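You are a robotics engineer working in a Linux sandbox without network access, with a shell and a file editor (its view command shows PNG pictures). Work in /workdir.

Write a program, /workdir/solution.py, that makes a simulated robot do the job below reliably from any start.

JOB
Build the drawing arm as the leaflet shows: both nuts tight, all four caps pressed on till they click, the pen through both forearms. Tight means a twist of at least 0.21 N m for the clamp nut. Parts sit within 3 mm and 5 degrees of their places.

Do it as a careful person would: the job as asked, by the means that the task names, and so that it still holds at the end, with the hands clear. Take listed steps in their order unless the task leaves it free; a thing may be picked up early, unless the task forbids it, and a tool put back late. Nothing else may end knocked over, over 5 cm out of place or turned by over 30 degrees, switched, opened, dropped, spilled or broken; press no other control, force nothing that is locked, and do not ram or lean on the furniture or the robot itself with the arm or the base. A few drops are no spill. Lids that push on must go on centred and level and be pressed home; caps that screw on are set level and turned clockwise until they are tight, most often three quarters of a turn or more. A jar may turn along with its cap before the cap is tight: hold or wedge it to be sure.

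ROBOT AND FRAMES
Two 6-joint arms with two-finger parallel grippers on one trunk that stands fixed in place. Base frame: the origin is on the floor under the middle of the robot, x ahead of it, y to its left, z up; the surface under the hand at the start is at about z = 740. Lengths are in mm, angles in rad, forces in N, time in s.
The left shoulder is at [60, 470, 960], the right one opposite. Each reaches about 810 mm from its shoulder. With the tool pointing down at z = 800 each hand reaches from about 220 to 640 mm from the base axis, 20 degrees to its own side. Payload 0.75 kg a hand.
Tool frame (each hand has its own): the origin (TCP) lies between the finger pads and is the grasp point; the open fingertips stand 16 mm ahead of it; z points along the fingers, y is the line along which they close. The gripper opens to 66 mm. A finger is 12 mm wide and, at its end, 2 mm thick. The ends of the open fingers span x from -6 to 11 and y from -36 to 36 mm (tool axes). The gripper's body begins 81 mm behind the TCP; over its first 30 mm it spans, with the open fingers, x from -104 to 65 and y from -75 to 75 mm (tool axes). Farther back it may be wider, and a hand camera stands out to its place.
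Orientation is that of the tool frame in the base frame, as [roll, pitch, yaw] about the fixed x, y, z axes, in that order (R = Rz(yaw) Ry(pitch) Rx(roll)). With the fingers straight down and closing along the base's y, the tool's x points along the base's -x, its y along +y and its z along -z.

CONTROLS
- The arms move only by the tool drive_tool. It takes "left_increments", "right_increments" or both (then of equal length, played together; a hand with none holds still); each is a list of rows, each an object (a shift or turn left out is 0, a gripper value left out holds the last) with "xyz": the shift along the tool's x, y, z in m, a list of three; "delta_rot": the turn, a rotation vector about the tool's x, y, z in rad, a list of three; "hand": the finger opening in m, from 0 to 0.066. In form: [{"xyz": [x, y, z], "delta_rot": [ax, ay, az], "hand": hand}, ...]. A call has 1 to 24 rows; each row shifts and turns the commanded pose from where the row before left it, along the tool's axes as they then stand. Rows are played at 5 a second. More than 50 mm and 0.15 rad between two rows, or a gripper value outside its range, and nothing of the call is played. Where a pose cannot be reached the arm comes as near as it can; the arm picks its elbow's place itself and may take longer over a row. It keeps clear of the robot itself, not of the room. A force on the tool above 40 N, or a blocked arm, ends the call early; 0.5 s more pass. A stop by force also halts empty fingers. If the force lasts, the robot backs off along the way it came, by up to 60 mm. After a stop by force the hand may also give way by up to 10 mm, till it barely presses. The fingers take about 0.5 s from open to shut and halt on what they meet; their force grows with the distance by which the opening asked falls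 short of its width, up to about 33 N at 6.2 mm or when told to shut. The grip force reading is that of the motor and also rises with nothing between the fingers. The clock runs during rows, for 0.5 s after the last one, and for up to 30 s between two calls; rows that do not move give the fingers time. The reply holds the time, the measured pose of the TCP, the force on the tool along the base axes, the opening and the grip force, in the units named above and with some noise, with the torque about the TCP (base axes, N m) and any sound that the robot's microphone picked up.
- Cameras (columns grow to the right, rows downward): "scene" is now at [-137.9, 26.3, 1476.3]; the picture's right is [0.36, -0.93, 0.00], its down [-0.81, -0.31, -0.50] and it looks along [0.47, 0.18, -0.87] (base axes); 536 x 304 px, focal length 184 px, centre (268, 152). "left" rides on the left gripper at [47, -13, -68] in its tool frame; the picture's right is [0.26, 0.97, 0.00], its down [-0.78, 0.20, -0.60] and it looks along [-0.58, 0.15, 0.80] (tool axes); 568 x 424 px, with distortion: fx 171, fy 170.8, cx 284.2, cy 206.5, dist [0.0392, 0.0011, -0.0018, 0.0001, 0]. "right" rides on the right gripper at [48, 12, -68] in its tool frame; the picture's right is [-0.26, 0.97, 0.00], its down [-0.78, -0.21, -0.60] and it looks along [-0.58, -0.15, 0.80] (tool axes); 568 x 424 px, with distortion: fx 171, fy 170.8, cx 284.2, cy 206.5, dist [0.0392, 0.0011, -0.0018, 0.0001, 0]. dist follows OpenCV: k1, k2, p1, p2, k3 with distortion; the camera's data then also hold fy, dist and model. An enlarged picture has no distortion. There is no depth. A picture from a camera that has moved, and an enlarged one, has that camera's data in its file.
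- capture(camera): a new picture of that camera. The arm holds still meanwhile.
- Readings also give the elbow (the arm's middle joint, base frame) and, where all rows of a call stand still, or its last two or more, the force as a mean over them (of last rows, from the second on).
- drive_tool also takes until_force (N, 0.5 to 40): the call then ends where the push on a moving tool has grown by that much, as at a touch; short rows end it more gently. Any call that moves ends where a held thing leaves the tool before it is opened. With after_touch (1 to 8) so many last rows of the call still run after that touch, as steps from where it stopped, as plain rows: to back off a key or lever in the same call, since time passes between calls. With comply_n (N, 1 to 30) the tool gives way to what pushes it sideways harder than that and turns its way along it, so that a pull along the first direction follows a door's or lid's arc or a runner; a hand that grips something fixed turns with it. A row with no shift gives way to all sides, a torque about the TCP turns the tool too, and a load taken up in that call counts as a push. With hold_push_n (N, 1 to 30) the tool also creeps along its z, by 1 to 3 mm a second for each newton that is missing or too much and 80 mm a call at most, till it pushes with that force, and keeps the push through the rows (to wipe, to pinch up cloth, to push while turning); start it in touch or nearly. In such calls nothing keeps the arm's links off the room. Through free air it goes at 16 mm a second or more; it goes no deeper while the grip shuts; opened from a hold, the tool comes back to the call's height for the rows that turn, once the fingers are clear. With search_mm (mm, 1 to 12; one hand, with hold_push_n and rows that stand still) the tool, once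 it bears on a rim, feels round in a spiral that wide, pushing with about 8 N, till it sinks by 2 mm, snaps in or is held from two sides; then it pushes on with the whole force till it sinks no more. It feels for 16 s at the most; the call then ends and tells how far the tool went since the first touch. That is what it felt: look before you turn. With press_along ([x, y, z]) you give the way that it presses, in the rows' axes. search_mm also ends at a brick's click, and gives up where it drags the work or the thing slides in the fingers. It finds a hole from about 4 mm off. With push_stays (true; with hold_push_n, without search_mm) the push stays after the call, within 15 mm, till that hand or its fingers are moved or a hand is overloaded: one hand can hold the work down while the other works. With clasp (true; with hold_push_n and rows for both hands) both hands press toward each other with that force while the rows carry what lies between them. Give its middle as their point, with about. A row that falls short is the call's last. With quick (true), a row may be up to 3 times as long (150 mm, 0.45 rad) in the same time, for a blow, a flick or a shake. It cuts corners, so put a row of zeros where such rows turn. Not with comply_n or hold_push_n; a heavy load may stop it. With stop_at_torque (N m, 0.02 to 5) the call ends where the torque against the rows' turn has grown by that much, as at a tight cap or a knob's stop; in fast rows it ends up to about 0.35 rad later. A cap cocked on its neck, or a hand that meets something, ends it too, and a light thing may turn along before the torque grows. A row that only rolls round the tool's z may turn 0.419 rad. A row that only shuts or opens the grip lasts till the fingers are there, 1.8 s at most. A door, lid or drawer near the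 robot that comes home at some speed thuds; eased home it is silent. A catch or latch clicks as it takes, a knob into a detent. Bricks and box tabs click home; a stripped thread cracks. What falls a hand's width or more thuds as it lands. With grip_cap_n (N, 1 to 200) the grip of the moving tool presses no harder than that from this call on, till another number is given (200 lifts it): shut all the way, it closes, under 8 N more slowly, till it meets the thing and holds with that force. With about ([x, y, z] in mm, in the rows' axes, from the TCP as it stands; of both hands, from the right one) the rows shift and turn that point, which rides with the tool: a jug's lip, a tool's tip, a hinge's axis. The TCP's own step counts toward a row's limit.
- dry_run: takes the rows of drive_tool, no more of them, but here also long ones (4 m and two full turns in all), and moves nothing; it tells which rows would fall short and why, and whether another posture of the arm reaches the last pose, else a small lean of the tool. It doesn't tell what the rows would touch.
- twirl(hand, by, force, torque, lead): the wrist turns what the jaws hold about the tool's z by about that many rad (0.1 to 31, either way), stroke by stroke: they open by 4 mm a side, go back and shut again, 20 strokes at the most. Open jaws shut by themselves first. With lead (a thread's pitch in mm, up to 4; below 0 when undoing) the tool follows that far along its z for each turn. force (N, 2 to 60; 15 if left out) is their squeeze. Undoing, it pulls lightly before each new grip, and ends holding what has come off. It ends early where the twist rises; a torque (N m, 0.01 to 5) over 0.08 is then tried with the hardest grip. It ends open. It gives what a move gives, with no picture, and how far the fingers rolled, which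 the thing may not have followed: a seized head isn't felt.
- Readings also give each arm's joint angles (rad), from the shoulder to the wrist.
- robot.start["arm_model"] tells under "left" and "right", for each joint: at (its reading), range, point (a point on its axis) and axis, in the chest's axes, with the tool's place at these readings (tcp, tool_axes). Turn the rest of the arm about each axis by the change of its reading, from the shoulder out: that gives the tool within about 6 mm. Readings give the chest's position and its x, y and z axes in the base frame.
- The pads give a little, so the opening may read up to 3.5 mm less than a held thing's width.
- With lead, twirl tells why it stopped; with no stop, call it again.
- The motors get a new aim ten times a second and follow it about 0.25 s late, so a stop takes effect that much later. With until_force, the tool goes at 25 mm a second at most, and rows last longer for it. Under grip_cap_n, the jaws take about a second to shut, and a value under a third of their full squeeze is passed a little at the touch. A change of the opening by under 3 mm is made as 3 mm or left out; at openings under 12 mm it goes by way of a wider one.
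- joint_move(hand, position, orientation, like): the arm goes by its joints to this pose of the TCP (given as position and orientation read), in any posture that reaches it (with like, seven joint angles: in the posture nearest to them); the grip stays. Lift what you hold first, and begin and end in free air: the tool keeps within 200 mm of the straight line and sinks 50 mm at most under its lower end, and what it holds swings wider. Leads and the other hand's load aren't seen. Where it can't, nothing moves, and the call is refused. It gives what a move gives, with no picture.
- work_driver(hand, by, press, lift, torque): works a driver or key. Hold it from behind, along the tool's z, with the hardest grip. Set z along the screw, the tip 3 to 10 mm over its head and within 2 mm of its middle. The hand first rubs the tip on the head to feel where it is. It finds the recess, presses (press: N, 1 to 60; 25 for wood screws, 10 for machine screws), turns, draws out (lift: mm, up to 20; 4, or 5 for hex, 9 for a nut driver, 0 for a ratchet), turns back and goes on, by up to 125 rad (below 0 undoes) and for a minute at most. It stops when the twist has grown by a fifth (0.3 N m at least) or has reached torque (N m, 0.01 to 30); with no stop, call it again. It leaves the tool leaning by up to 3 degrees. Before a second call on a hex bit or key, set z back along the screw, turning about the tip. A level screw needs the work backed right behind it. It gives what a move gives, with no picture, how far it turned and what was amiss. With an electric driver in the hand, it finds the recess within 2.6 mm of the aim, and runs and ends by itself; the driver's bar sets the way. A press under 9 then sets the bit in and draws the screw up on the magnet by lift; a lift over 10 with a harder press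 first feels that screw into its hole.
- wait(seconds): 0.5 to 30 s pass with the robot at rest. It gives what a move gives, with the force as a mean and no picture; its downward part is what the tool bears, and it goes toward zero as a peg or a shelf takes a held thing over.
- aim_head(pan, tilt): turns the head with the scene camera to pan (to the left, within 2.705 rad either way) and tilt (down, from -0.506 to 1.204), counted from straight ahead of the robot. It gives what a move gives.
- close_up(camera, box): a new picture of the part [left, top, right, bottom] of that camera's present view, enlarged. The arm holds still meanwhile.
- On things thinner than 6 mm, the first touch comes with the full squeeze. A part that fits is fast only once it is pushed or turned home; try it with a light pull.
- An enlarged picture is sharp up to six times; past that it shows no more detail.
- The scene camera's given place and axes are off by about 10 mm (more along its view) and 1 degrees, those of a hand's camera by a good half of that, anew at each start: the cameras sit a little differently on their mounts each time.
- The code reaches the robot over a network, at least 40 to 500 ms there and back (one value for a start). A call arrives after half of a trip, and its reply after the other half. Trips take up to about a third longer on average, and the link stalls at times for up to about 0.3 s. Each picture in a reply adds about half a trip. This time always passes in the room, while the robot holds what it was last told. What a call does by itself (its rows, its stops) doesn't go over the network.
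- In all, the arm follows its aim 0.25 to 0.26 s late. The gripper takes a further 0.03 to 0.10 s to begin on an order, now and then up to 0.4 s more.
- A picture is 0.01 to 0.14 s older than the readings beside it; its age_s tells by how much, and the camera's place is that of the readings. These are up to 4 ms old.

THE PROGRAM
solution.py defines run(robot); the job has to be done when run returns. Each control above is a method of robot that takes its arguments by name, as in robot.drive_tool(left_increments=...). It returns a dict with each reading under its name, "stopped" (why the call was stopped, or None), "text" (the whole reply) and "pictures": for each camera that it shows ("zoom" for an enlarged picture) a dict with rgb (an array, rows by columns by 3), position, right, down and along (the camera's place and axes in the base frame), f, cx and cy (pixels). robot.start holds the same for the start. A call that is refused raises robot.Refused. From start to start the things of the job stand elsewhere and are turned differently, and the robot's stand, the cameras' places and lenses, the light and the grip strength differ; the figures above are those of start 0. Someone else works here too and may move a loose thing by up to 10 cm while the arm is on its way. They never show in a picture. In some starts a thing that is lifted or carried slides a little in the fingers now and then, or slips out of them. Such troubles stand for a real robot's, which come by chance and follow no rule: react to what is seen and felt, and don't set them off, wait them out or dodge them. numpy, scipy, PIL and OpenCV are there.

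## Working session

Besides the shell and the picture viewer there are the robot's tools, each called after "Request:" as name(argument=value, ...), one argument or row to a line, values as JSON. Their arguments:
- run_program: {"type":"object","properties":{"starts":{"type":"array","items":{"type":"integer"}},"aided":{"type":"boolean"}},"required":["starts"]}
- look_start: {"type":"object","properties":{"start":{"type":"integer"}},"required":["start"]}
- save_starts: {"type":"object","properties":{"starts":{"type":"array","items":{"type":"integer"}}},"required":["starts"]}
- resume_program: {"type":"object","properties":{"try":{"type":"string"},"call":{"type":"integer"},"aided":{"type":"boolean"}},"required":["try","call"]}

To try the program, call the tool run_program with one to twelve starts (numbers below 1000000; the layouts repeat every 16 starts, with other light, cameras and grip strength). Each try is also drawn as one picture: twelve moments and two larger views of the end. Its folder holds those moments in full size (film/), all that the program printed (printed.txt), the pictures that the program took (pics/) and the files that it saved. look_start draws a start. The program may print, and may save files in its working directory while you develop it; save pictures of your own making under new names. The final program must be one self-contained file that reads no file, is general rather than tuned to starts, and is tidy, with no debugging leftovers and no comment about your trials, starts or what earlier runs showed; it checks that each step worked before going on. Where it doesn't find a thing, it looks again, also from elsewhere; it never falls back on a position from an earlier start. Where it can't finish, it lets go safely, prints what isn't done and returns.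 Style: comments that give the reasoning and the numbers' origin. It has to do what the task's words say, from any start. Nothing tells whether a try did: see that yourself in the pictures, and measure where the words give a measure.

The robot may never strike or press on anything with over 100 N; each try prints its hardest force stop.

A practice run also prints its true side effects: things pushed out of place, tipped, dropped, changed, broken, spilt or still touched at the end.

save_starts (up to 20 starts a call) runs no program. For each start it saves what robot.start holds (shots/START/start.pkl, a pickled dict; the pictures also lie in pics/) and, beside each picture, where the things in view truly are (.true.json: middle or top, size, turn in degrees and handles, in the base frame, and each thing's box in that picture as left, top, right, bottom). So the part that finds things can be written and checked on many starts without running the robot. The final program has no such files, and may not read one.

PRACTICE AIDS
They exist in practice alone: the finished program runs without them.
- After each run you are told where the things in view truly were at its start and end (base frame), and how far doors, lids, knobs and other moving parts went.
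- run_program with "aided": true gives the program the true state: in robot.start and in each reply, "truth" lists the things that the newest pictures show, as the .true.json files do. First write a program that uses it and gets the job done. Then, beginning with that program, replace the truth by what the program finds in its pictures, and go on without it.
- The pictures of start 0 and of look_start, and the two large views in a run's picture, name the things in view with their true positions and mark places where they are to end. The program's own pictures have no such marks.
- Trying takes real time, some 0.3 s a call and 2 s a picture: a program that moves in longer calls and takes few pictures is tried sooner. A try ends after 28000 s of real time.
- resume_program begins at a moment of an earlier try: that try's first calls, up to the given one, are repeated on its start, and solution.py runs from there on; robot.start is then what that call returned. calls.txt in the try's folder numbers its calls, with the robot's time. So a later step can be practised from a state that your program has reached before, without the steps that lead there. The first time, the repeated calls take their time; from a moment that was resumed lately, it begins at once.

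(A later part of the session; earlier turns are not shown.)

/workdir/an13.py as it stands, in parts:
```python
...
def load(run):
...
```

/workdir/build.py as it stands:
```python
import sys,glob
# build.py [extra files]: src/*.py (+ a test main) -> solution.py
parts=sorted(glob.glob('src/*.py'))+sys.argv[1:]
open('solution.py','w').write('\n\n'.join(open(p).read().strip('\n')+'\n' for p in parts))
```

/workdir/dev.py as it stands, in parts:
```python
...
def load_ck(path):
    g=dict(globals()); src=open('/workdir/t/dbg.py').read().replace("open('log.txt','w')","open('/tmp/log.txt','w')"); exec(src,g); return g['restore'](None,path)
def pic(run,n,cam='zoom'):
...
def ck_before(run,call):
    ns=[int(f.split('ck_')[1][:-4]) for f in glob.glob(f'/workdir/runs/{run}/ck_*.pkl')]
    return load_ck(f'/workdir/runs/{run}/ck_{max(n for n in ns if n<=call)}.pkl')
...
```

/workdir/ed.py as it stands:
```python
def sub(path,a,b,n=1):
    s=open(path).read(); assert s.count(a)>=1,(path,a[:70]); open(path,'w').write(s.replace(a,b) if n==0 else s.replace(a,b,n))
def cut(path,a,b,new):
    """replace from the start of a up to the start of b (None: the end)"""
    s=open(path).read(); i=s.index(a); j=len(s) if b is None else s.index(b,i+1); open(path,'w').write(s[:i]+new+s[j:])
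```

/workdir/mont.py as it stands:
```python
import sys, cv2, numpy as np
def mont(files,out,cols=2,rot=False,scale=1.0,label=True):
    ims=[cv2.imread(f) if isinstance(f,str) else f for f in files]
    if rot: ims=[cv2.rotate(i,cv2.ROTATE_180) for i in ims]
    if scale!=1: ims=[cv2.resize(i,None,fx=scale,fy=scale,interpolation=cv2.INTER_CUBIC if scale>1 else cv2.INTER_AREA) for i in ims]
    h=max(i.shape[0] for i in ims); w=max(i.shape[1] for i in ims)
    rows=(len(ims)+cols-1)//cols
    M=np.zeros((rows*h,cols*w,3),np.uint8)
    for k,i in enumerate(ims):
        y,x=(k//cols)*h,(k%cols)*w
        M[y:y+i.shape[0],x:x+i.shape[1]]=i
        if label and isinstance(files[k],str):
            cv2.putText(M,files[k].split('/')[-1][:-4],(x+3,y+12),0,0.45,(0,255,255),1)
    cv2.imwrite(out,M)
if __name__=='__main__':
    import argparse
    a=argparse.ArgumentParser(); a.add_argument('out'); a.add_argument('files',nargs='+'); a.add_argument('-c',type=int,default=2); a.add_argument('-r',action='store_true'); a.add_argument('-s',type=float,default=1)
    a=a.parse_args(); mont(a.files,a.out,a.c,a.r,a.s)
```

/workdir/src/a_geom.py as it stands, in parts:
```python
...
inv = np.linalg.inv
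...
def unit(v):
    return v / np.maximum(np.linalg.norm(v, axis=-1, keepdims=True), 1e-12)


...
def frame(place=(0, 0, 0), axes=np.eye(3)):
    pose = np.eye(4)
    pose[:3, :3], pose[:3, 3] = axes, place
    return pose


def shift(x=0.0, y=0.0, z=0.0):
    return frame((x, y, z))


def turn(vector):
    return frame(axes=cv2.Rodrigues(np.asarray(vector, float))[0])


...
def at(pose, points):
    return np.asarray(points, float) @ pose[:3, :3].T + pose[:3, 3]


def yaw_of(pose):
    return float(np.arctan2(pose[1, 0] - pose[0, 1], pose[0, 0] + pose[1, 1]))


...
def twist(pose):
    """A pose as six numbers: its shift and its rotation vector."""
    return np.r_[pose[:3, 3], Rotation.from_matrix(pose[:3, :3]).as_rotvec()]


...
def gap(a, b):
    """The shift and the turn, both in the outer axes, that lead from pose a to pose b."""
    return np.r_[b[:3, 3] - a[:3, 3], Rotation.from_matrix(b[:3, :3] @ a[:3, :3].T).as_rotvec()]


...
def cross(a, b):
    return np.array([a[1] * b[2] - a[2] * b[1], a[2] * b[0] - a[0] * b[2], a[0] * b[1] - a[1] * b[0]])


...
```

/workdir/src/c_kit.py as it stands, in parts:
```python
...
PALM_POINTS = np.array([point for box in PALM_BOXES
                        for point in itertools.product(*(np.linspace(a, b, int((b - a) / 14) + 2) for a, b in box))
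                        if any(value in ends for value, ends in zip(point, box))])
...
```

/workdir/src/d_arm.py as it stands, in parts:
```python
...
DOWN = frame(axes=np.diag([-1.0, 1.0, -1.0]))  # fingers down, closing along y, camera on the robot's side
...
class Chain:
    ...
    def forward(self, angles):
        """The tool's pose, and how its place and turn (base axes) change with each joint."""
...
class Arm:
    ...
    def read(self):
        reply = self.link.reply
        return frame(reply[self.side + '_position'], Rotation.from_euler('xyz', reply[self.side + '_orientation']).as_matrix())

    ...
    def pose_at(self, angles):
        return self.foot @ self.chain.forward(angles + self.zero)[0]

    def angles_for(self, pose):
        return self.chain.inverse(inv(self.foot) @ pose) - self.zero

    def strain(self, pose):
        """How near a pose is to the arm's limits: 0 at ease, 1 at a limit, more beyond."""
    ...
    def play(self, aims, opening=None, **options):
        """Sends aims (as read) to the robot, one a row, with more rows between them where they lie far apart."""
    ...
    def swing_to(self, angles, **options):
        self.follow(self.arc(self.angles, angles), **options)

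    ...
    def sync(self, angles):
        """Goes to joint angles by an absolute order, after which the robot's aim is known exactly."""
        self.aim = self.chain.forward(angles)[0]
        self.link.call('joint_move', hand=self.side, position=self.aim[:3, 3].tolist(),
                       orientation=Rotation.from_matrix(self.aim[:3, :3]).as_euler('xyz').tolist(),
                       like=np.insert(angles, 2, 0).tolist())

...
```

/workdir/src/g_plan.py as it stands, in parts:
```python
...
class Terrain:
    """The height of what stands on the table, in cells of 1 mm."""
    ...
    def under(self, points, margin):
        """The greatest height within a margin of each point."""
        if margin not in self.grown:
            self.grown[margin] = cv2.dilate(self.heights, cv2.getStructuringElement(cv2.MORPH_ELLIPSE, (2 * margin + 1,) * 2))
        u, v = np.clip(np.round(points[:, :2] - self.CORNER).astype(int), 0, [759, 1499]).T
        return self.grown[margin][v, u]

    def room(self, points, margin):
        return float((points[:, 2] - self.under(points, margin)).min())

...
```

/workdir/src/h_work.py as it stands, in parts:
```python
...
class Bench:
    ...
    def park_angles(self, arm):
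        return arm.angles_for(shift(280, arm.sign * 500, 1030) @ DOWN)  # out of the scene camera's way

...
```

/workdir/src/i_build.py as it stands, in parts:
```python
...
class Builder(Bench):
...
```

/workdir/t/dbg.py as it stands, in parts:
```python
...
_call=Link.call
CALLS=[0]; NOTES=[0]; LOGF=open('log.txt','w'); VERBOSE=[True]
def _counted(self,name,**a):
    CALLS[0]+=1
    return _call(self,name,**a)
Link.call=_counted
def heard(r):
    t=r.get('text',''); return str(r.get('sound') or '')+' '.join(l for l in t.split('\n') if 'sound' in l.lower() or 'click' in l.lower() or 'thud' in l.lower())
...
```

```bash
cd /workdir && awk '$1>=1256 && $1<=1325' runs/021_start11/log.txt | cut -c1-130 | head -20; awk '$1>=1510 && $1<=1530' runs/021_start11/log.txt | cut -c1-130; python3 mont.py v/m.png runs/021_start11/n1260_inspect.jpg runs/021_start11/n1285_inspect.jpg runs/021_start11/n1308_inspect.jpg runs/021_start11/n1514_inspect.jpg runs/021_start11/n1526_load.jpg runs/021_start11/n1526_seat-carrier.jpg -c 3 -s 0.8
```

```text
1256 after [0.1 0.5 0.7] [0.2 0.3]
1256 CHECKPOINT left shaft cap t 2048 cpu 156
1256 STEP right shaft cap
1260 inspect shaft cap 0.91 [0.4 -1.6 0.7 0.1 0.1 -4.4]
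1264 settled 3 [0.6 -0.5 -0.9]
1266 grip 0.00 miss [-0.0 0.4 13.6 0.1 0.1 -0.2] [0.4 -0.6 0.1 -0.1 -0.0 0.0]
1266 TROUBLE the fingers missed the shaft cap
1285 inspect shaft cap 0.90 [-0.4 0.2 0.2 -0.0 -0.0 2.6]
1289 TROUBLE something is under the left hand
1308 inspect shaft cap 0.85 [0.1 0.1 0.5 -0.1 0.0 6.4]
1313 settled 4 [-0.2 -0.1 -2.3]
1315 grip 16.50 miss [1.9 -0.5 1.9 -0.2 -0.4 0.3] [0.2 -0.1 -0.2 -0.0 -0.0 0.0]
1316 move left True 0.37 lean 20.00 [0.0 0.0 6.5] 34 34
1321 load shaft cap 0.93 [-0.2 0.5 -0.0 -0.0 -0.1 -0.1] 0.93
1321 seat-base 0.86 [-0.5 0.3 0.4 0.1 -0.0 0.1]
1321 seat-carrier 0.85 [-0.0 0.0 -0.2 0.0 0.1 0.1]
1510 after [0.7 -0.7 -2.8] [0.2 -0.2]
1510 CHECKPOINT right ring t 2575 cpu 198
1510 STEP footed forearm
1514 inspect footed forearm 0.88 [0.2 -0.6 0.6 -0.2 -0.3 0.1]
1519 settled 4 [-0.4 0.2 -0.8]
1521 grip 16.90 miss [-0.3 1.3 -0.6 0.0 -0.1 -0.2] [-0.2 1.2 -0.5 0.3 0.0 0.0]
1522 move left True 0.03 lean 0.00 [0.0 0.0 5.5] 34 34
1526 load footed forearm 0.93 [-0.4 0.7 -0.0 0.0 -0.3 -0.4] 0.93
1526 seat-base 0.85 [0.1 -0.9 -0.9 0.1 0.2 -0.0]
1526 seat-carrier 0.73 [-1.4 -0.1 1.2 -2.3 -0.2 -0.5]
1526 TROUBLE the footed forearm has turned in the hand
```

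View /workdir/v/m.png

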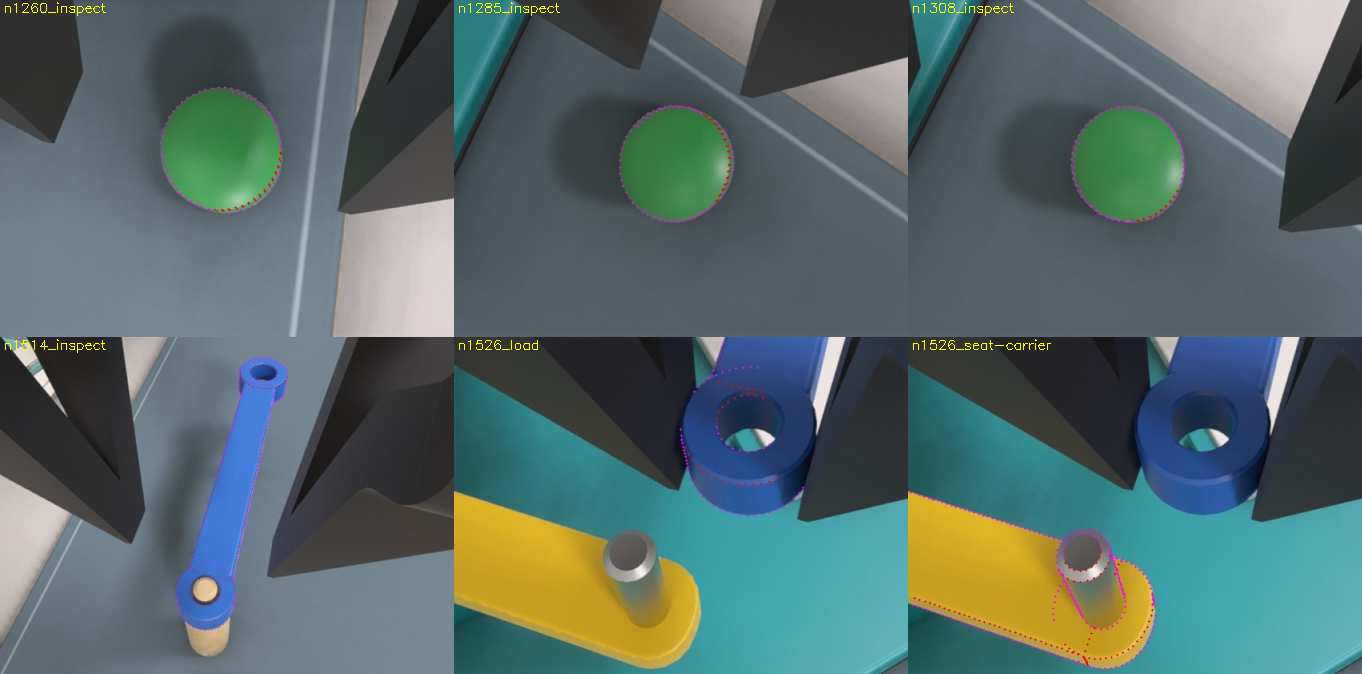

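```bash
cd /workdir && cat > an25.py <<'E'
from dev import *
run='021_start11'
R=pickle.load(open(f'runs/{run}/rec.pkl','rb')); b=ck_before(run,1260)
for r in R:
    if 1261<=r[0]<=1266 or 1286<=r[0]<=1289 or 1313<=r[0]<=1314:
        arm=b.arms[r[1]=='right']; p=arm.pose_at(r[3]); T=Terrain(b.world)
        pts=at(p,PALM_POINTS); room=pts[:,2]-T.under(pts,7); k=room.argmin()
        print(r[0],r[1],p[:3,3],'z',p[:3,2],'x',p[:3,0],'F',r[4],'lag',(r[3]-r[2])*1000,'room',round(room[k]),PALM_POINTS[k])
print(b.world.base[:3,3],np.degrees(yaw_of(b.world.base)))
for p in b.world.parts: print(p.kind.name,p.middle,p.seated)
E
python3 an25.py | cut -c1-220
```

```text
1261 left [299.41 148.43 788.05] z [ 0.31  0.13 -0.94] x [0.88 0.33 0.34] F [3.2, -7.8, -3.3] lag [-2.57 39.37 -4.04  4.2   3.36  1.62] room 88 [-25.  79. -81.]
1262 left [298.17 152.4  781.84] z [ 0.31  0.13 -0.94] x [0.88 0.33 0.34] F [-3.7, 5.7, 2.3] lag [ 1.75  2.32 14.98  7.4   3.77 -8.64] room 81 [-25.  79. -81.]
1263 left [298.31 150.32 782.07] z [ 0.32  0.13 -0.94] x [0.87 0.34 0.34] F [-3.1, 5.7, 2.7] lag [ 6.18  4.6  14.53  0.74  7.65  7.49] room 82 [-25.  79. -81.]
1264 left [298.74 150.05 783.61] z [ 0.32  0.12 -0.94] x [0.88 0.33 0.34] F [-3.5, 5.6, 2.5] lag [ 4.83 -0.19 17.1   4.85  6.37 -4.01] room 84 [-25.  79. -81.]
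1265 left [299.37 149.87 782.32] z [ 0.32  0.12 -0.94] x [0.88 0.33 0.34] F [-3.5, 4.8, 3.0] lag [  3.62 -34.05  14.96  25.17  36.97 -32.45] room 82 [-25.  79. -81.]
1266 left [299.78 149.27 782.41] z [ 0.32  0.12 -0.94] x [0.88 0.33 0.34] F [-2.7, 4.1, 1.4] lag [  3.33 -33.03  12.41  25.73  37.55 -32.77] room 83 [ 25.  13. -58.]
1286 left [298.61 149.24 805.76] z [ 0.31  0.14 -0.94] x [0.86 0.37 0.34] F [-3.1, 5.2, 1.7] lag [  6.38 -35.1   13.81  19.6   38.69 -28.2 ] room 106 [ 25. -13. -58.]
1287 left [298.52 149.53 795.56] z [ 0.31  0.14 -0.94] x [0.86 0.37 0.34] F [-3.3, 5.4, 1.9] lag [  4.92 -28.48  10.86  25.74  40.44 -32.75] room 95 [-25.  79. -81.]
1288 left [299.91 150.47 792.66] z [ 0.31  0.14 -0.94] x [0.86 0.38 0.34] F [-3.6, 6.1, 3.2] lag [  3.16 -30.07  14.48  20.25  35.23 -24.59] room 93 [-25.    65.83 -81.  ]
1289 left [299.38 149.41 791.38] z [ 0.32  0.13 -0.94] x [0.86 0.38 0.34] F [-3.4, 5.6, 2.3] lag [  4.56 -32.73  16.06  21.07  36.53 -25.64] room 91 [ 25. -13. -58.]
1313 left [301.06 147.17 785.71] z [ 0.24  0.24 -0.94] x [0.66 0.67 0.34] F [-4.0, 6.8, 2.0] lag [  4.74 -27.93  16.57  10.16  32.16 -13.07] room 80 [-64.5  26.  -83. ]
1314 left [302.79 146.6  771.3 ] z [ 0.24  0.24 -0.94] x [0.66 0.67 0.34] F [-0.8, 2.9, 3.3] lag [  2.52 -31.08  14.11   8.14  34.01  -8.63] room 66 [-64.5  26.  -83. ]
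[388.77  29.94 750.9 ] 11.413698442661849
nut [441.56 111.22 811.02] True
slate [312.33  14.63 764.05] True
clamp bar [455.16  43.73 801.18] True
servo [434.44  69.34 789.93] True
servo [446.86  11.28 790.08] True
nut [438.62 106.29 810.22] True
upper arm [419.72 -18.06 816.42] True
upper arm [398.62  86.04 816.76] True
footed forearm [566.41 381.21 774.77] False
plain forearm [ 496.39 -204.77  762.97] False
elbow cap [ 356.84 -251.9   756.43] False
elbow cap [ 328.14 -410.51  746.45] False
shaft cap [306.32 153.91 756.42] False
shaft cap [424.62  68.31 819.57] True
pen [ 573.53 -320.61  802.42] False
ring [ 422.37 -160.43  754.94] False
ring [ 421.53 -251.66  754.92] False
```

```bash
cd /workdir && python3 - <<'E'
from ed import *
sub('t/dbg.py',"""    CALLS[0]+=1
""","""    CALLS[0]+=1; OWN[0]+=1
    if OWN[0]>LIMIT[0] or time.time()-T0>60*LIMIT[1]: raise SystemError('guard: out of calls or time')
""")
sub('t/dbg.py',"CALLS=[0];","T0=time.time(); LIMIT=[1300,45]; OWN=[0]; CALLS=[0];")
cut('t/dbg.py','def heard(r)','def fmt',"def heard(r): return str(r.get('heard') or '')\n")
E
cat > t/exp3.py <<'E'
def run(robot):
    b=Builder(robot); arm=b.arms[0]
    for a in b.arms: a.sync(b.park_angles(a))
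    z=unit(np.array([.31,.13,-.94])); x=unit(np.array([.88,.33,.34])); x=unit(x-(x@z)*z)
    p=frame([330,170,900],np.array([x,cross(z,x),z]).T)
    arm.swing_to(arm.angles_for(p))
    def dry(aims):
        rows,last=[],arm.aim
        for q in aims:
            s=twist(inv(last)@q); rows.append({'xyz':(s[:3]/1000).tolist(),'delta_rot':s[3:].tolist()}); last=q
        return robot.dry_run(left_increments=rows)
    r=dry([frame([300-5*k,150,790],p[:3,:3]) for k in range(-6,10)]); print({k:v for k,v in r.items() if k not in('pictures','text') and 'left' not in k and 'right' not in k and 'chest' not in k}); print(r['text'][:1200])
    arm.play([frame([300,150,860],p[:3,:3]),frame([260,130,840],p[:3,:3]),frame([230,110,830],p[:3,:3])]); r=b.link.reply
    print(r['stopped'],'|',r['text'][:500],'...',r['text'][-400:]); print(gap(arm.aim,arm.read()))
    arm.play([frame([330,170,900],p[:3,:3])]*3); r=b.link.reply
    print(r['stopped'],'|',r['text'][:200]); print(gap(arm.aim,arm.read()))
E
python3 build.py t/dbg.py t/exp3.py
```

```text
(no output)
```

Request:
run_program(
  starts=[11],
)

```text
start 11: the program ran to its end; ended at 16 s after 7 calls; force stops 0; side effects: none; picture: runs/022_start11/film.png
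truly, at the start (base frame, mm): drawing slate middle [365.0, 300.0, 761.0], turned -90.0 degrees; servo motor middle [301.0, -13.0, 780.0], turned -87.0 degrees; upper arm middle [485.0, 397.0, 768.0], turned -90.0 degrees; spacer ring middle [421.0, -159.0, 755.0], turned -76.0 degrees; footed forearm middle [565.0, 381.0, 775.0], turned -90.0 degrees; servo motor middle [457.0, -84.0, 780.0], turned -10.0 degrees; upper arm middle [430.0, 397.0, 768.0], turned -90.0 degrees; spacer ring middle [420.0, -250.0, 755.0], turned -90.0 degrees; plain forearm middle [495.0, -204.0, 763.0], turned -90.0 degrees; clamp bar middle [575.0, -190.0, 762.0], turned -90.0 degrees; felt pen middle [574.0, -320.0, 802.0], turned -90.0 degrees; shaft cap middle [305.0, 155.0, 756.0], turned -114.0 degrees; elbow cap middle [355.0, -250.0, 756.0], turned -90.0 degrees; clamp nut middle [635.0, 320.0, 757.0], turned 170.0 degrees; shaft cap middle [328.0, 62.0, 756.0], turned 132.0 degrees; elbow cap middle [326.0, -408.0, 746.0], turned -160.0 degrees
truly, at the end (base frame, mm): drawing slate middle [365.0, 300.0, 761.0], turned -90.0 degrees; servo motor middle [301.0, -13.0, 780.0], turned -87.0 degrees; upper arm middle [485.0, 397.0, 768.0], turned -90.0 degrees; spacer ring middle [421.0, -159.0, 755.0], turned -76.0 degrees; footed forearm middle [565.0, 381.0, 775.0], turned -90.0 degrees; servo motor middle [457.0, -84.0, 780.0], turned -10.0 degrees; upper arm middle [430.0, 397.0, 768.0], turned -90.0 degrees; spacer ring middle [420.0, -250.0, 755.0], turned -90.0 degrees; plain forearm middle [495.0, -204.0, 763.0], turned -90.0 degrees; clamp bar middle [575.0, -190.0, 762.0], turned -90.0 degrees; felt pen middle [574.0, -320.0, 802.0], turned -90.0 degrees; shaft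 cap middle [305.0, 155.0, 756.0], turned -114.0 degrees; elbow cap middle [355.0, -250.0, 756.0], turned -90.0 degrees; clamp nut middle [635.0, 320.0, 757.0], turned 170.0 degrees; shaft cap middle [328.0, 62.0, 756.0], turned 132.0 degrees; elbow cap middle [326.0, -408.0, 746.0], turned -160.0 degrees
{'stopped': None, 'every row is in reach': ''}
every row is in reach
None | clock: 14.6
left_position: [231.6, 117.2, 826.4]
left_orientation: [-3.115, -0.344, 0.351]
left_contact_force: [-2.3, 6.1, 0.3]
left_moment: [-0.18, -0.04, -0.12]
left_opening: 65.9
left_grip_force: 0.1
left_joint angles: [1.29, 0.4, 0.0, 1.894, -0.426, 0.944, -1.229]
left_elbow: [108.0, 304.9, 1212.9]
right_position: [280.7, -499.6, 1025.7]
right_orientation: [3.14, -0.017, 3.138]
right_contact_force: [3.1, 0.2, -0.2]
right_moment: [0.03, -0.13, -0.02]
right_opening: 65.9
right_grip_force: 0.1
 ... _force: [3.1, 0.2, -0.2]
right_moment: [0.03, -0.13, -0.02]
right_opening: 65.9
right_grip_force: 0.1
right_joint angles: [-0.134, -0.433, 0.0, 2.11, 0.0, 1.482, -0.133]
right_elbow: [-10.9, -460.0, 1256.9]
left joints allow a turn about the tool's z of: [1.047, -0.524]
chest position: [0.1, 0.0, 960.0]
chest axes: [[1.0, 0.0, 0.0], [0.0, 1.0, 0.0], [0.0, 0.0, 1.0]]
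head pan, tilt: [-0.215, 1.026]
[ 1.6   7.2  -3.6   0.01  0.   -0.  ]
None | clock: 16.3
left_position: [326.0, 174.7, 881.9]
left_orientation: [-3.084, -0.333, 0.338]
left_contact_force: [-1.5, 2.0, -4.5]
left_mean force: [-0.39, 1.1, -4.88]
left_moment: [-0.15, -0.1, -0.08]

[ -4.     4.7  -18.1    0.04   0.02  -0.01]
```

```bash
cd /workdir && sed -n '1262,1268p' runs/021_start11/calls.txt | cut -c1-700; cat > an25.py <<'E'
from dev import *
for run in ('021_start11','021_start7','021_start2','021_start5','020_start11','020_start7','020_start2'):
    try: R=pickle.load(open(f'runs/{run}/rec.pkl','rb'))
    except Exception as e: print(run,e); continue
    ck=sorted(glob.glob(f'runs/{run}/ck_*.pkl'))[0]; b=load_ck(ck); last={}
    for r in R[:1500]:
        arm=b.arms[r[1]=='right']; lag=(r[3]-r[2])*1000
        bad=abs(lag[4])>22 or abs(lag[3])>30
        if bad and not last.get(r[1]):
            p=arm.pose_at(r[3]); print(run,r[0],r[1],p[:3,3].round(),'z',p[:3,2],'x',p[:3,0],'F',r[4],'lag',lag.round(),'q',r[3])
        last[r[1]]=bad
E
python3 an25.py | cut -c1-230 | head -40
```

```text
1262 2071.2 s drive_tool
1263 2073.3 s drive_tool
1264 2075.5 s drive_tool
1265 2076.6 s drive_tool
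1266 2078.1 s drive_tool
1267 2079.6 s drive_tool
1268 2082.3 s drive_tool
021_start11 395 right [ 464. -411.  777.] z [-0.01  0.   -1.  ] x [ 0.85 -0.52 -0.01] F [-6.3, -0.6, 2.3] lag [ 4.  1. -2.  1. 26.  5.] q [ 0.13  0.52  1.85  0.04  0.79 -2.39]
021_start11 1265 left [299. 150. 782.] z [ 0.32  0.12 -0.94] x [0.88 0.33 0.34] F [-3.5, 4.8, 3.0] lag [  4. -34.  15.  25.  37. -32.] q [ 1.12  0.49  1.95 -0.58  0.75 -1.24]
021_start11 1323 left [437.  14. 841.] z [ 0.07 -0.34 -0.94] x [ 0.18 -0.92  0.35] F [2.5, -5.4, 11.6] lag [  6. -23.  -8.  -8.  28.  12.] q [0.84 0.77 1.17 0.17 0.92 2.52]
021_start11 1326 left [434.  17. 841.] z [ 0.07 -0.33 -0.94] x [ 0.18 -0.92  0.34] F [1.3, -1.7, 6.2] lag [  8. -24.   1. -22.  25.  22.] q [0.84 0.76 1.18 0.16 0.92 2.52]
021_start11 1330 left [434.  17. 842.] z [ 0.07 -0.33 -0.94] x [ 0.18 -0.92  0.34] F [2.0, -2.8, 3.0] lag [  6. -23.   7. -17.  26.  17.] q [0.84 0.76 1.18 0.17 0.92 2.51]
021_start11 1337 left [434.  19. 832.] z [ 0.06 -0.33 -0.94] x [ 0.18 -0.93  0.34] F [-8.5, 9.4, 2.5] lag [  3. -20.   8. -15.  29.   7.] q [0.84 0.77 1.19 0.17 0.91 2.5 ]
021_start11 1542 left [486. 245. 802.] z [-0.   -0.03 -1.  ] x [-0.86  0.51 -0.01] F [1.8, -0.1, 5.2] lag [  1. -37.  20.  -6.  23.   5.] q [ 0.5   0.65  1.5  -0.03  0.99 -0.04]
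021_start11 1549 left [ 274.  503. 1046.] z [ 0.01  0.   -1.  ] x [-1.    0.01 -0.01] F [4.0, 0.7, 1.2] lag [-14.  -6. -29.  -2.  51. -17.] q [-0.12 -0.48  2.08 -0.06  1.54 -0.11]
021_start11 1574 left [ 278.  502. 1047.] z [ 0.01 -0.   -1.  ] x [-1.    0.   -0.01] F [5.3, 0.3, 0.8] lag [ -9.   6. -38.   1.  49. -10.] q [-0.12 -0.47  2.07 -0.06  1.54 -0.1 ]
021_start11 1613 left [503. 275. 924.] z [ 0.02 -0.01 -1.  ] x [-0.87  0.49 -0.02] F [2.7, 0.4, -2.4] lag [-1. 13. 14.  2. 32.  2.] q [ 0.44  0.47  1.36 -0.06  1.29 -0.05]
021_start11 1625 left [ 274.  500. 1046.] z [ 0.01 -0.   -1.  ] x [-1.    0.01 -0.01] F [6.4, -0.4, 2.7] lag [-10. -10. -24.   2.  45.  -8.] q [-0.12 -0.48  2.08 -0.06  1.53 -0.11]
021_start5 [Errno 2] No such file or directory: 'runs/021_start5/rec.pkl'
```

```bash
cd /workdir && cat > t/exp3.py <<'E'
def run(robot):
    b=Builder(robot); arm=b.arms[0]
    for a in b.arms: a.sync(b.park_angles(a))
    usual=set(b.link.reply)|{'left_mean force','text','stopped','pictures'}
    _c=b.link.call
    def call(name,**a):
        r=_c(name,**a); odd={k:v for k,v in r.items() if k not in usual}
        print(name,r['stopped'],odd,r['clock'],gap(arm.aim,arm.read())[:3]); return r
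    b.link.call=call
    z=unit(np.array([.31,.13,-.94])); x=unit(np.array([.88,.33,.34])); x=unit(x-(x@z)*z)
    p=frame([330,170,900],np.array([x,cross(z,x),z]).T)
    arm.swing_to(arm.angles_for(p))
    def dry(aims):
        rows,last=[],arm.aim
        for q in aims:
            s=twist(inv(last)@q); rows.append({'xyz':(s[:3]/1000).tolist(),'delta_rot':s[3:].tolist()}); last=q
        print('DRY',robot.dry_run(left_increments=rows)['text'][:600])
    dry([frame([299,150,800-5*k],p[:3,:3]) for k in range(12)])
    dry([frame([300-10*k,100-4*k,850],p[:3,:3]) for k in range(20)])
    for aims in ([frame([260-20*k,60,870],p[:3,:3]) for k in range(8)],[p]*3):
        try: arm.play(aims)
        except Trouble as t: print(t)
        print(gap(arm.aim,arm.read()))
    q=shift(500,470,900)@DOWN
    arm.sync(arm.angles_for(q))
    for aims in ([shift(20*k)@q for k in range(14)],[q]*3):
        try: arm.play(aims)
        except Trouble as t: print(t)
        print(gap(arm.aim,arm.read()))
E
python3 build.py t/dbg.py t/exp3.py
```

```text
(no output)
```

Request:
run_program(
  starts=[11],
)

```text
start 11: the program ran to its end; ended at 25 s after 11 calls; force stops 0; side effects: none; picture: runs/023_start11/film.png
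truly, at the start (base frame, mm): drawing slate middle [365.0, 300.0, 761.0], turned -90.0 degrees; servo motor middle [301.0, -13.0, 780.0], turned -87.0 degrees; upper arm middle [485.0, 397.0, 768.0], turned -90.0 degrees; spacer ring middle [421.0, -159.0, 755.0], turned -76.0 degrees; footed forearm middle [565.0, 381.0, 775.0], turned -90.0 degrees; servo motor middle [457.0, -84.0, 780.0], turned -10.0 degrees; upper arm middle [430.0, 397.0, 768.0], turned -90.0 degrees; spacer ring middle [420.0, -250.0, 755.0], turned -90.0 degrees; plain forearm middle [495.0, -204.0, 763.0], turned -90.0 degrees; clamp bar middle [575.0, -190.0, 762.0], turned -90.0 degrees; felt pen middle [574.0, -320.0, 802.0], turned -90.0 degrees; shaft cap middle [305.0, 155.0, 756.0], turned -114.0 degrees; elbow cap middle [355.0, -250.0, 756.0], turned -90.0 degrees; clamp nut middle [635.0, 320.0, 757.0], turned 170.0 degrees; shaft cap middle [328.0, 62.0, 756.0], turned 132.0 degrees; elbow cap middle [326.0, -408.0, 746.0], turned -160.0 degrees
truly, at the end (base frame, mm): drawing slate middle [365.0, 300.0, 761.0], turned -90.0 degrees; servo motor middle [301.0, -13.0, 780.0], turned -87.0 degrees; upper arm middle [485.0, 397.0, 768.0], turned -90.0 degrees; spacer ring middle [421.0, -159.0, 755.0], turned -76.0 degrees; footed forearm middle [565.0, 381.0, 775.0], turned -90.0 degrees; servo motor middle [457.0, -84.0, 780.0], turned -10.0 degrees; upper arm middle [430.0, 397.0, 768.0], turned -90.0 degrees; spacer ring middle [420.0, -250.0, 755.0], turned -90.0 degrees; plain forearm middle [495.0, -204.0, 763.0], turned -90.0 degrees; clamp bar middle [575.0, -190.0, 762.0], turned -90.0 degrees; felt pen middle [574.0, -320.0, 802.0], turned -90.0 degrees; shaft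 cap middle [305.0, 155.0, 756.0], turned -114.0 degrees; elbow cap middle [355.0, -250.0, 756.0], turned -90.0 degrees; clamp nut middle [635.0, 320.0, 757.0], turned 170.0 degrees; shaft cap middle [328.0, 62.0, 756.0], turned 132.0 degrees; elbow cap middle [326.0, -408.0, 746.0], turned -160.0 degrees
drive_tool None {"left joints allow a turn about the tool's z of": [1.92, -4.189]} 9.8 [  87.2 -206.7  -85.6]
drive_tool None {"left joints allow a turn about the tool's z of": [1.396, -4.538]} 12.7 [  49.6 -329.8 -132.8]
DRY left hand would fall short: row 6, 7, 8, 9, 10, 11, 12 (row 6: the arm would meet the robot's body; short by 7.0 mm and 0.0 rad; no clear posture reaches the last pose from here; it does with the tool turned by [-0.087, 0.244, 0.0] rad about the base axes)
DRY left hand would fall short: row 13, 14, 15, 16, 17, 18, 19, 20 (row 13: the arm would meet the robot's body; short by 8.0 mm and 0.0 rad; no clear posture reaches the last pose from here)
drive_tool None {"left joints allow a turn about the tool's z of": [1.92, -4.014]} 15.8 [-209.9  -102.25  -47.63]
[  1.8    3.2  -15.2    0.03   0.    -0.  ]
drive_tool None {'right_mean force': [3.31, 0.01, -0.27], "left joints allow a turn about the tool's z of": [1.396, -4.538]} 17.9 [206.5 112.3  11. ]
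[ -3.5    2.3  -19.     0.04   0.02   0.  ]
joint_move None {} 20.0 [-4.  -1.1 -5.8]
drive_tool None {'left hand out of reach, approached as far as the arm can': 'row 9 (row 9: the arm is stretched; short by 11.0 mm and 0.0 rad)', "left joints allow a turn about the tool's z of": [2.967, -2.967]} 22.6 [147.3  -0.2 -11.1]
[-112.7    -0.2   -11.1     0.      0.02   -0.  ]
drive_tool None {'right_mean force': [2.64, -0.21, -0.04], "left joints allow a turn about the tool's z of": [2.967, -2.967]} 25.3 [-371.9   -1.1  -10.2]
[-111.9    -1.1   -10.2     0.      0.03   -0.  ]
```

```bash
cd /workdir && cat > t/exp3.py <<'E'
def run(robot):
    import re
    b=Builder(robot); arm=b.arms[0]
    for a in b.arms: a.sync(b.park_angles(a))
    rng=np.random.default_rng(1); out=[]
    while len(out)<170:
        lean=turn(Z*rng.uniform(-np.pi,np.pi))[:3,0]*rng.uniform(0,.9)
        p=frame([rng.uniform(225,345),rng.uniform(-130,420),865])@turn(Z*rng.uniform(-np.pi,np.pi))@turn(Y*rng.uniform(-.9,.9))@DOWN
        if max(arm.strain(p),arm.strain(shift(z=-115)@p))>1: continue
        if at(shift(z=-115)@p,PALM_POINTS)[:,0].min()>235: continue
        ang=arm.angles; path=[arm.chain.forward(ang+(arm.angles_for(p)-ang)*s)[0] for s in (.25,.5,.75)]
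        aims=path+[shift(z=-6*k)@p for k in range(21)]
        rows,last=[],arm.aim
        for q in aims:
            s=twist(inv(last)@q); rows.append({'xyz':(s[:3]/1000).tolist(),'delta_rot':s[3:].tolist()}); last=q
        try: t=robot.dry_run(left_increments=rows)['text']
        except Exception as e: t='refused '+str(e)
        out.append((p,t))
    pickle.dump(out,open('dry.pkl','wb'))
E
python3 build.py t/dbg.py t/exp3.py
```

```text
(no output)
```

Request:
run_program(
  starts=[11],
)

```text
start 11: the program ran to its end; ended at 41 s after 172 calls; force stops 0; side effects: none; picture: runs/024_start11/film.png
truly, at the start (base frame, mm): drawing slate middle [365.0, 300.0, 761.0], turned -90.0 degrees; servo motor middle [301.0, -13.0, 780.0], turned -87.0 degrees; upper arm middle [485.0, 397.0, 768.0], turned -90.0 degrees; spacer ring middle [421.0, -159.0, 755.0], turned -76.0 degrees; footed forearm middle [565.0, 381.0, 775.0], turned -90.0 degrees; servo motor middle [457.0, -84.0, 780.0], turned -10.0 degrees; upper arm middle [430.0, 397.0, 768.0], turned -90.0 degrees; spacer ring middle [420.0, -250.0, 755.0], turned -90.0 degrees; plain forearm middle [495.0, -204.0, 763.0], turned -90.0 degrees; clamp bar middle [575.0, -190.0, 762.0], turned -90.0 degrees; felt pen middle [574.0, -320.0, 802.0], turned -90.0 degrees; shaft cap middle [305.0, 155.0, 756.0], turned -114.0 degrees; elbow cap middle [355.0, -250.0, 756.0], turned -90.0 degrees; clamp nut middle [635.0, 320.0, 757.0], turned 170.0 degrees; shaft cap middle [328.0, 62.0, 756.0], turned 132.0 degrees; elbow cap middle [326.0, -408.0, 746.0], turned -160.0 degrees
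truly, at the end (base frame, mm): drawing slate middle [365.0, 300.0, 761.0], turned -90.0 degrees; servo motor middle [301.0, -13.0, 780.0], turned -87.0 degrees; upper arm middle [485.0, 397.0, 768.0], turned -90.0 degrees; spacer ring middle [421.0, -159.0, 755.0], turned -76.0 degrees; footed forearm middle [565.0, 381.0, 775.0], turned -90.0 degrees; servo motor middle [457.0, -84.0, 780.0], turned -10.0 degrees; upper arm middle [430.0, 397.0, 768.0], turned -90.0 degrees; spacer ring middle [420.0, -250.0, 755.0], turned -90.0 degrees; plain forearm middle [495.0, -204.0, 763.0], turned -90.0 degrees; clamp bar middle [575.0, -190.0, 762.0], turned -90.0 degrees; felt pen middle [574.0, -320.0, 802.0], turned -90.0 degrees; shaft cap middle [305.0, 155.0, 756.0], turned -114.0 degrees; elbow cap middle [355.0, -250.0, 756.0], turned -90.0 degrees; clamp nut middle [635.0, 320.0, 757.0], turned 170.0 degrees; shaft cap middle [328.0, 62.0, 756.0], turned 132.0 degrees; elbow cap middle [326.0, -408.0, 746.0], turned -160.0 degrees
```

```bash
cd /workdir && cat > an26.py <<'E'
from dev import *
import re
D=pickle.load(open('runs/024_start11/dry.pkl','rb'))
C=collections.Counter(); S=[]
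for p,t in D:
    m=re.search(r'\(row (\d+): ([^;]*);',t)
    C[(m.group(2), int(m.group(1))<=4) if m else t[:30]]+=1
    if not m: S.append((shift(z=-120)@p,None)); continue
    k=int(m.group(1))
    if 'body' in m.group(2) and k>4: S.append((shift(z=-6*(k-5))@p,shift(z=-6*(k-4))@p))
print(C)
res=[]
for X0 in range(140,260,5):
  for Y0 in range(120,420,20):
    lo=lambda p:(lambda q:min(q[(q[:,0]<X0)&(abs(q[:,1])<Y0),2],default=999))(at(p,PALM_POINTS))
    ok=np.array([lo(a) for a,b in S]); bad=np.array([lo(b) for a,b in S if b is not None])
    Z0=bad.max()
    if Z0<999: res.append(((ok<Z0).sum(),X0,Y0,round(Z0)))
print(len(S),sum(b is not None for a,b in S),sorted(res)[:8])
for a,b in S:
    if b is not None:
        q=at(b,PALM_POINTS); k=q[:,0].argmin(); print(b[:3,3].round(),b[:3,2],b[:3,0],q[k].round(),at(b,[-104,0,-83]).round())
E
python3 an26.py | cut -c1-200 | head -50
```

```text
Counter({'every row is in reach': 122, ("the arm would meet the robot's body", False): 48})
170 48 [(np.int64(62), 175, 380, 898), (np.int64(62), 175, 400, 898), (np.int64(68), 180, 380, 898), (np.int64(69), 180, 400, 898), (np.int64(79), 185, 380, 898), (np.int64(79), 185, 400, 898), (np.in
[260. 336. 787.] [ 0.29  0.29 -0.91] [0.65 0.64 0.41] [131. 244. 881.] [169. 245. 820.]
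[228. 116. 805.] [ 0.03 -0.03 -1.  ] [-0.69  0.72 -0.04] [151.  82. 919.] [298.  43. 892.]
[236. 400. 787.] [-0.01  0.29 -0.96] [ 0.02 -0.96 -0.29] [157. 399. 872.] [235. 475. 896.]
[239. -68. 817.] [ 0.65 -0.14 -0.74] [-0.73  0.16 -0.67] [ 46. -72. 958.] [260. -72. 948.]
[290. 105. 841.] [ 0.53  0.52 -0.67] [0.48 0.47 0.74] [114.  -2. 961.] [196.  14. 819.]
[258.  28. 841.] [ 0.7  -0.24 -0.67] [ 0.64 -0.22  0.74] [ 54.  50. 963.] [134.  70. 820.]
[241. 176. 811.] [ 0.55  0.27 -0.79] [-0.71 -0.35 -0.62] [ 63. 137. 965.] [269. 190. 940.]
[225. -41. 823.] [ 0.04  0.19 -0.98] [-0.18 -0.96 -0.19] [139. -71. 931.] [241.  44. 924.]
[252. -78. 793.] [ 0.37 -0.24 -0.9 ] [ 0.75 -0.49  0.44] [104. -13. 881.] [143.  -7. 821.]
[253. 337. 775.] [ 0.12  0.5  -0.86] [-0.2  -0.83 -0.51] [157. 278. 861.] [264. 383. 900.]
[245. -89. 817.] [ 0.42 -0.45 -0.79] [ 0.54 -0.57  0.62] [ 90.   8. 971.] [153.   8. 818.]
[266. -69. 811.] [ 0.61 -0.22 -0.76] [-0.72  0.26 -0.65] [ 78. -50. 957.] [290. -78. 942.]
[234. -44. 829.] [ 0.67 -0.12 -0.74] [ 0.73 -0.13  0.68] [ 40. -56. 968.] [103. -22. 820.]
[239. -61. 811.] [ 0.54 -0.08 -0.84] [ 0.83 -0.13  0.55] [ 68. -60. 880.] [108. -40. 824.]
[265. 125. 769.] [ 0.31 -0.04 -0.95] [-0.94  0.11 -0.31] [146.  94. 974.] [338. 116. 880.]
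[237.  27. 769.] [ 0.27 -0.08 -0.96] [ 0.92 -0.27  0.28] [ 94.  42. 884.] [119.  62. 820.]
[255.  -5. 829.] [ 0.66 -0.06 -0.75] [ 0.74 -0.07  0.67] [ 65. -33. 971.] [123.   7. 822.]
[269.  -7. 751.] [ 0.09  0.08 -0.99] [0.75 0.65 0.12] [160. -67. 888.] [184. -81. 821.]
[300. 216. 751.] [ 0.18 -0.   -0.98] [ 0.98 -0.    0.18] [170. 190. 880.] [182. 216. 814.]
[254. 257. 763.] [ 0.03  0.1  -0.99] [0.31 0.94 0.11] [167. 247. 875.] [218. 150. 834.]
[229. 293. 805.] [ 0.22  0.13 -0.97] [0.84 0.48 0.26] [ 96. 246. 923.] [124. 232. 859.]
[242. 382. 763.] [-0.13  0.5  -0.86] [ 0.21 -0.83 -0.51] [170. 344. 845.] [230. 428. 888.]
[261.  56. 775.] [ 0.33 -0.14 -0.93] [-0.86  0.36 -0.36] [129.  61. 974.] [323.  30. 890.]
[268. -12. 787.] [ 0.37  0.17 -0.91] [0.83 0.38 0.41] [115. -54. 881.] [151. -66. 820.]
[304.  -7. 775.] [ 0.77 -0.16 -0.62] [-0.61  0.12 -0.78] [ 91.  -9. 884.] [304.  -7. 908.]
[292. 180. 799.] [ 0.46  0.09 -0.88] [0.87 0.17 0.47] [127. 175. 882.] [163. 156. 823.]
[252. 132. 775.] [ 0.03  0.46 -0.89] [0.05 0.89 0.46] [168.  62. 866.] [244.   1. 801.]
[274.  74. 817.] [ 0.41  0.46 -0.79] [0.53 0.58 0.62] [121. -27. 970.] [184. -25. 818.]
[238.  11. 757.] [ 0.16  0.05 -0.98] [0.94 0.29 0.17] [108.  -3. 887.] [126. -24. 821.]
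[234. 232. 751.] [ 0.14  0.05 -0.99] [0.93 0.33 0.15] [107. 216. 884.] [125. 195. 818.]
[249.  91. 751.] [ 0.09  0.08 -0.99] [0.75 0.65 0.12] [141.  31. 888.] [164.  17. 821.]
[226. 410. 805.] [-0.15  0.39 -0.91] [-0.33  0.84  0.42] [157. 371. 889.] [273. 290. 837.]
[272. 247. 751.] [ 0.39  0.32 -0.87] [-0.67 -0.55 -0.5 ] [124. 185. 928.] [310. 278. 875.]
[243. 217. 757.] [-0.08 -0.28 -0.96] [ 0.26  0.92 -0.29] [167. 239. 842.] [222. 145. 867.]
[238. 144. 829.] [ 0.76  0.14 -0.63] [-0.62 -0.11 -0.77] [ 27. 151. 940.] [240. 144. 962.]
[276. 139. 757.] [ 0.16 -0.05 -0.99] [ 0.94 -0.29  0.17] [146. 152. 887.] [165. 173. 821.]
[245. -55. 757.] [-0.06 -0.3  -0.95] [ 0.2   0.93 -0.31] [168. -37. 842.] [ 229. -126.  868.]
[250. 146. 829.] [ 0.34  0.59 -0.73] [0.37 0.63 0.68] [116.   5. 967.] [183.  31. 819.]
[242. 327. 793.] [-0.08 -0.74 -0.67] [-0.07 -0.66  0.74] [168. 378. 866.] [256. 457. 771.]
[290.  69. 745.] [ 0.11  0.04 -0.99] [0.93 0.36 0.12] [168.  49. 881.] [185.  28. 815.]
[244. 357. 787.] [ 0.08  0.14 -0.99] [0.46 0.87 0.16] [154. 356. 896.] [190. 255. 852.]
[252. 331. 787.] [ 0.19  0.59 -0.79] [-0.24 -0.75 -0.62] [149. 268. 862.] [261. 359. 917.]
[246.  42. 757.] [-0.06 -0.2  -0.98] [-0.26 -0.94  0.21] [167.  56. 841.] [277. 157. 816.]
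[270. -55. 787.] [ 0.36 -0.21 -0.91] [ 0.78 -0.46  0.42] [122.   3. 879.] [159.  11. 819.]
[239.  14. 817.] [ 0.64  0.1  -0.76] [-0.75 -0.12 -0.65] [ 50.  31. 962.] [263.  18. 948.]
[237. 134. 805.] [ 0.48  0.17 -0.86] [0.81 0.3  0.51] [ 72. 102. 882.] [113.  89. 824.]
[230. 109. 817.] [ 0.18  0.26 -0.95] [-0.54 -0.78 -0.31] [ 128.   41. 1022.] [271. 169. 928.]
[228. 157. 823.] [-0.02  0.62 -0.79] [ 0.02 -0.79 -0.62] [150. 124. 902.] [227. 187. 952.]
```

```bash
cd /workdir && cat >> an26.py <<'E'
print('----')
for X0,Z0,X1 in itertools.product((200,210,220),(830,840),(120,150,172)):
    def out(p):
        q=at(p,PALM_POINTS); return (((q[:,0]<X0)&(q[:,2]<Z0))|(q[:,0]<X1)).any()
    print(X0,Z0,X1,'missed',[b[:3,3].round().tolist() for a,b in S if b is not None and not out(b)][:5],'lost',sum(out(a) for a,b in S if b is None))
E
python3 an26.py | sed -n '/----/,$p' | cut -c1-220
```

```text
----
200 830 120 missed [[228.0, 116.0, 805.0], [236.0, 400.0, 787.0], [225.0, -41.0, 823.0], [253.0, 337.0, 775.0], [254.0, 257.0, 763.0]] lost 41
200 830 150 missed [[228.0, 116.0, 805.0], [236.0, 400.0, 787.0], [253.0, 337.0, 775.0], [254.0, 257.0, 763.0], [252.0, 132.0, 775.0]] lost 41
200 830 172 missed [] lost 44
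200 840 120 missed [[228.0, 116.0, 805.0], [236.0, 400.0, 787.0], [225.0, -41.0, 823.0], [226.0, 410.0, 805.0], [244.0, 357.0, 787.0]] lost 41
200 840 150 missed [[228.0, 116.0, 805.0], [236.0, 400.0, 787.0], [226.0, 410.0, 805.0], [244.0, 357.0, 787.0], [228.0, 157.0, 823.0]] lost 41
200 840 172 missed [] lost 44
210 830 120 missed [[228.0, 116.0, 805.0], [236.0, 400.0, 787.0], [225.0, -41.0, 823.0], [254.0, 257.0, 763.0], [252.0, 132.0, 775.0]] lost 57
210 830 150 missed [[228.0, 116.0, 805.0], [236.0, 400.0, 787.0], [254.0, 257.0, 763.0], [252.0, 132.0, 775.0], [226.0, 410.0, 805.0]] lost 57
210 830 172 missed [] lost 60
210 840 120 missed [[228.0, 116.0, 805.0], [236.0, 400.0, 787.0], [225.0, -41.0, 823.0], [226.0, 410.0, 805.0], [244.0, 357.0, 787.0]] lost 59
210 840 150 missed [[228.0, 116.0, 805.0], [236.0, 400.0, 787.0], [226.0, 410.0, 805.0], [244.0, 357.0, 787.0]] lost 59
210 840 172 missed [] lost 61
220 830 120 missed [[228.0, 116.0, 805.0], [225.0, -41.0, 823.0], [254.0, 257.0, 763.0], [226.0, 410.0, 805.0], [244.0, 357.0, 787.0]] lost 79
220 830 150 missed [[228.0, 116.0, 805.0], [254.0, 257.0, 763.0], [226.0, 410.0, 805.0], [244.0, 357.0, 787.0]] lost 79
220 830 172 missed [] lost 80
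220 840 120 missed [[228.0, 116.0, 805.0], [225.0, -41.0, 823.0], [226.0, 410.0, 805.0], [244.0, 357.0, 787.0], [230.0, 109.0, 817.0]] lost 80
220 840 150 missed [[228.0, 116.0, 805.0], [226.0, 410.0, 805.0], [244.0, 357.0, 787.0]] lost 80
220 840 172 missed [] lost 80
```

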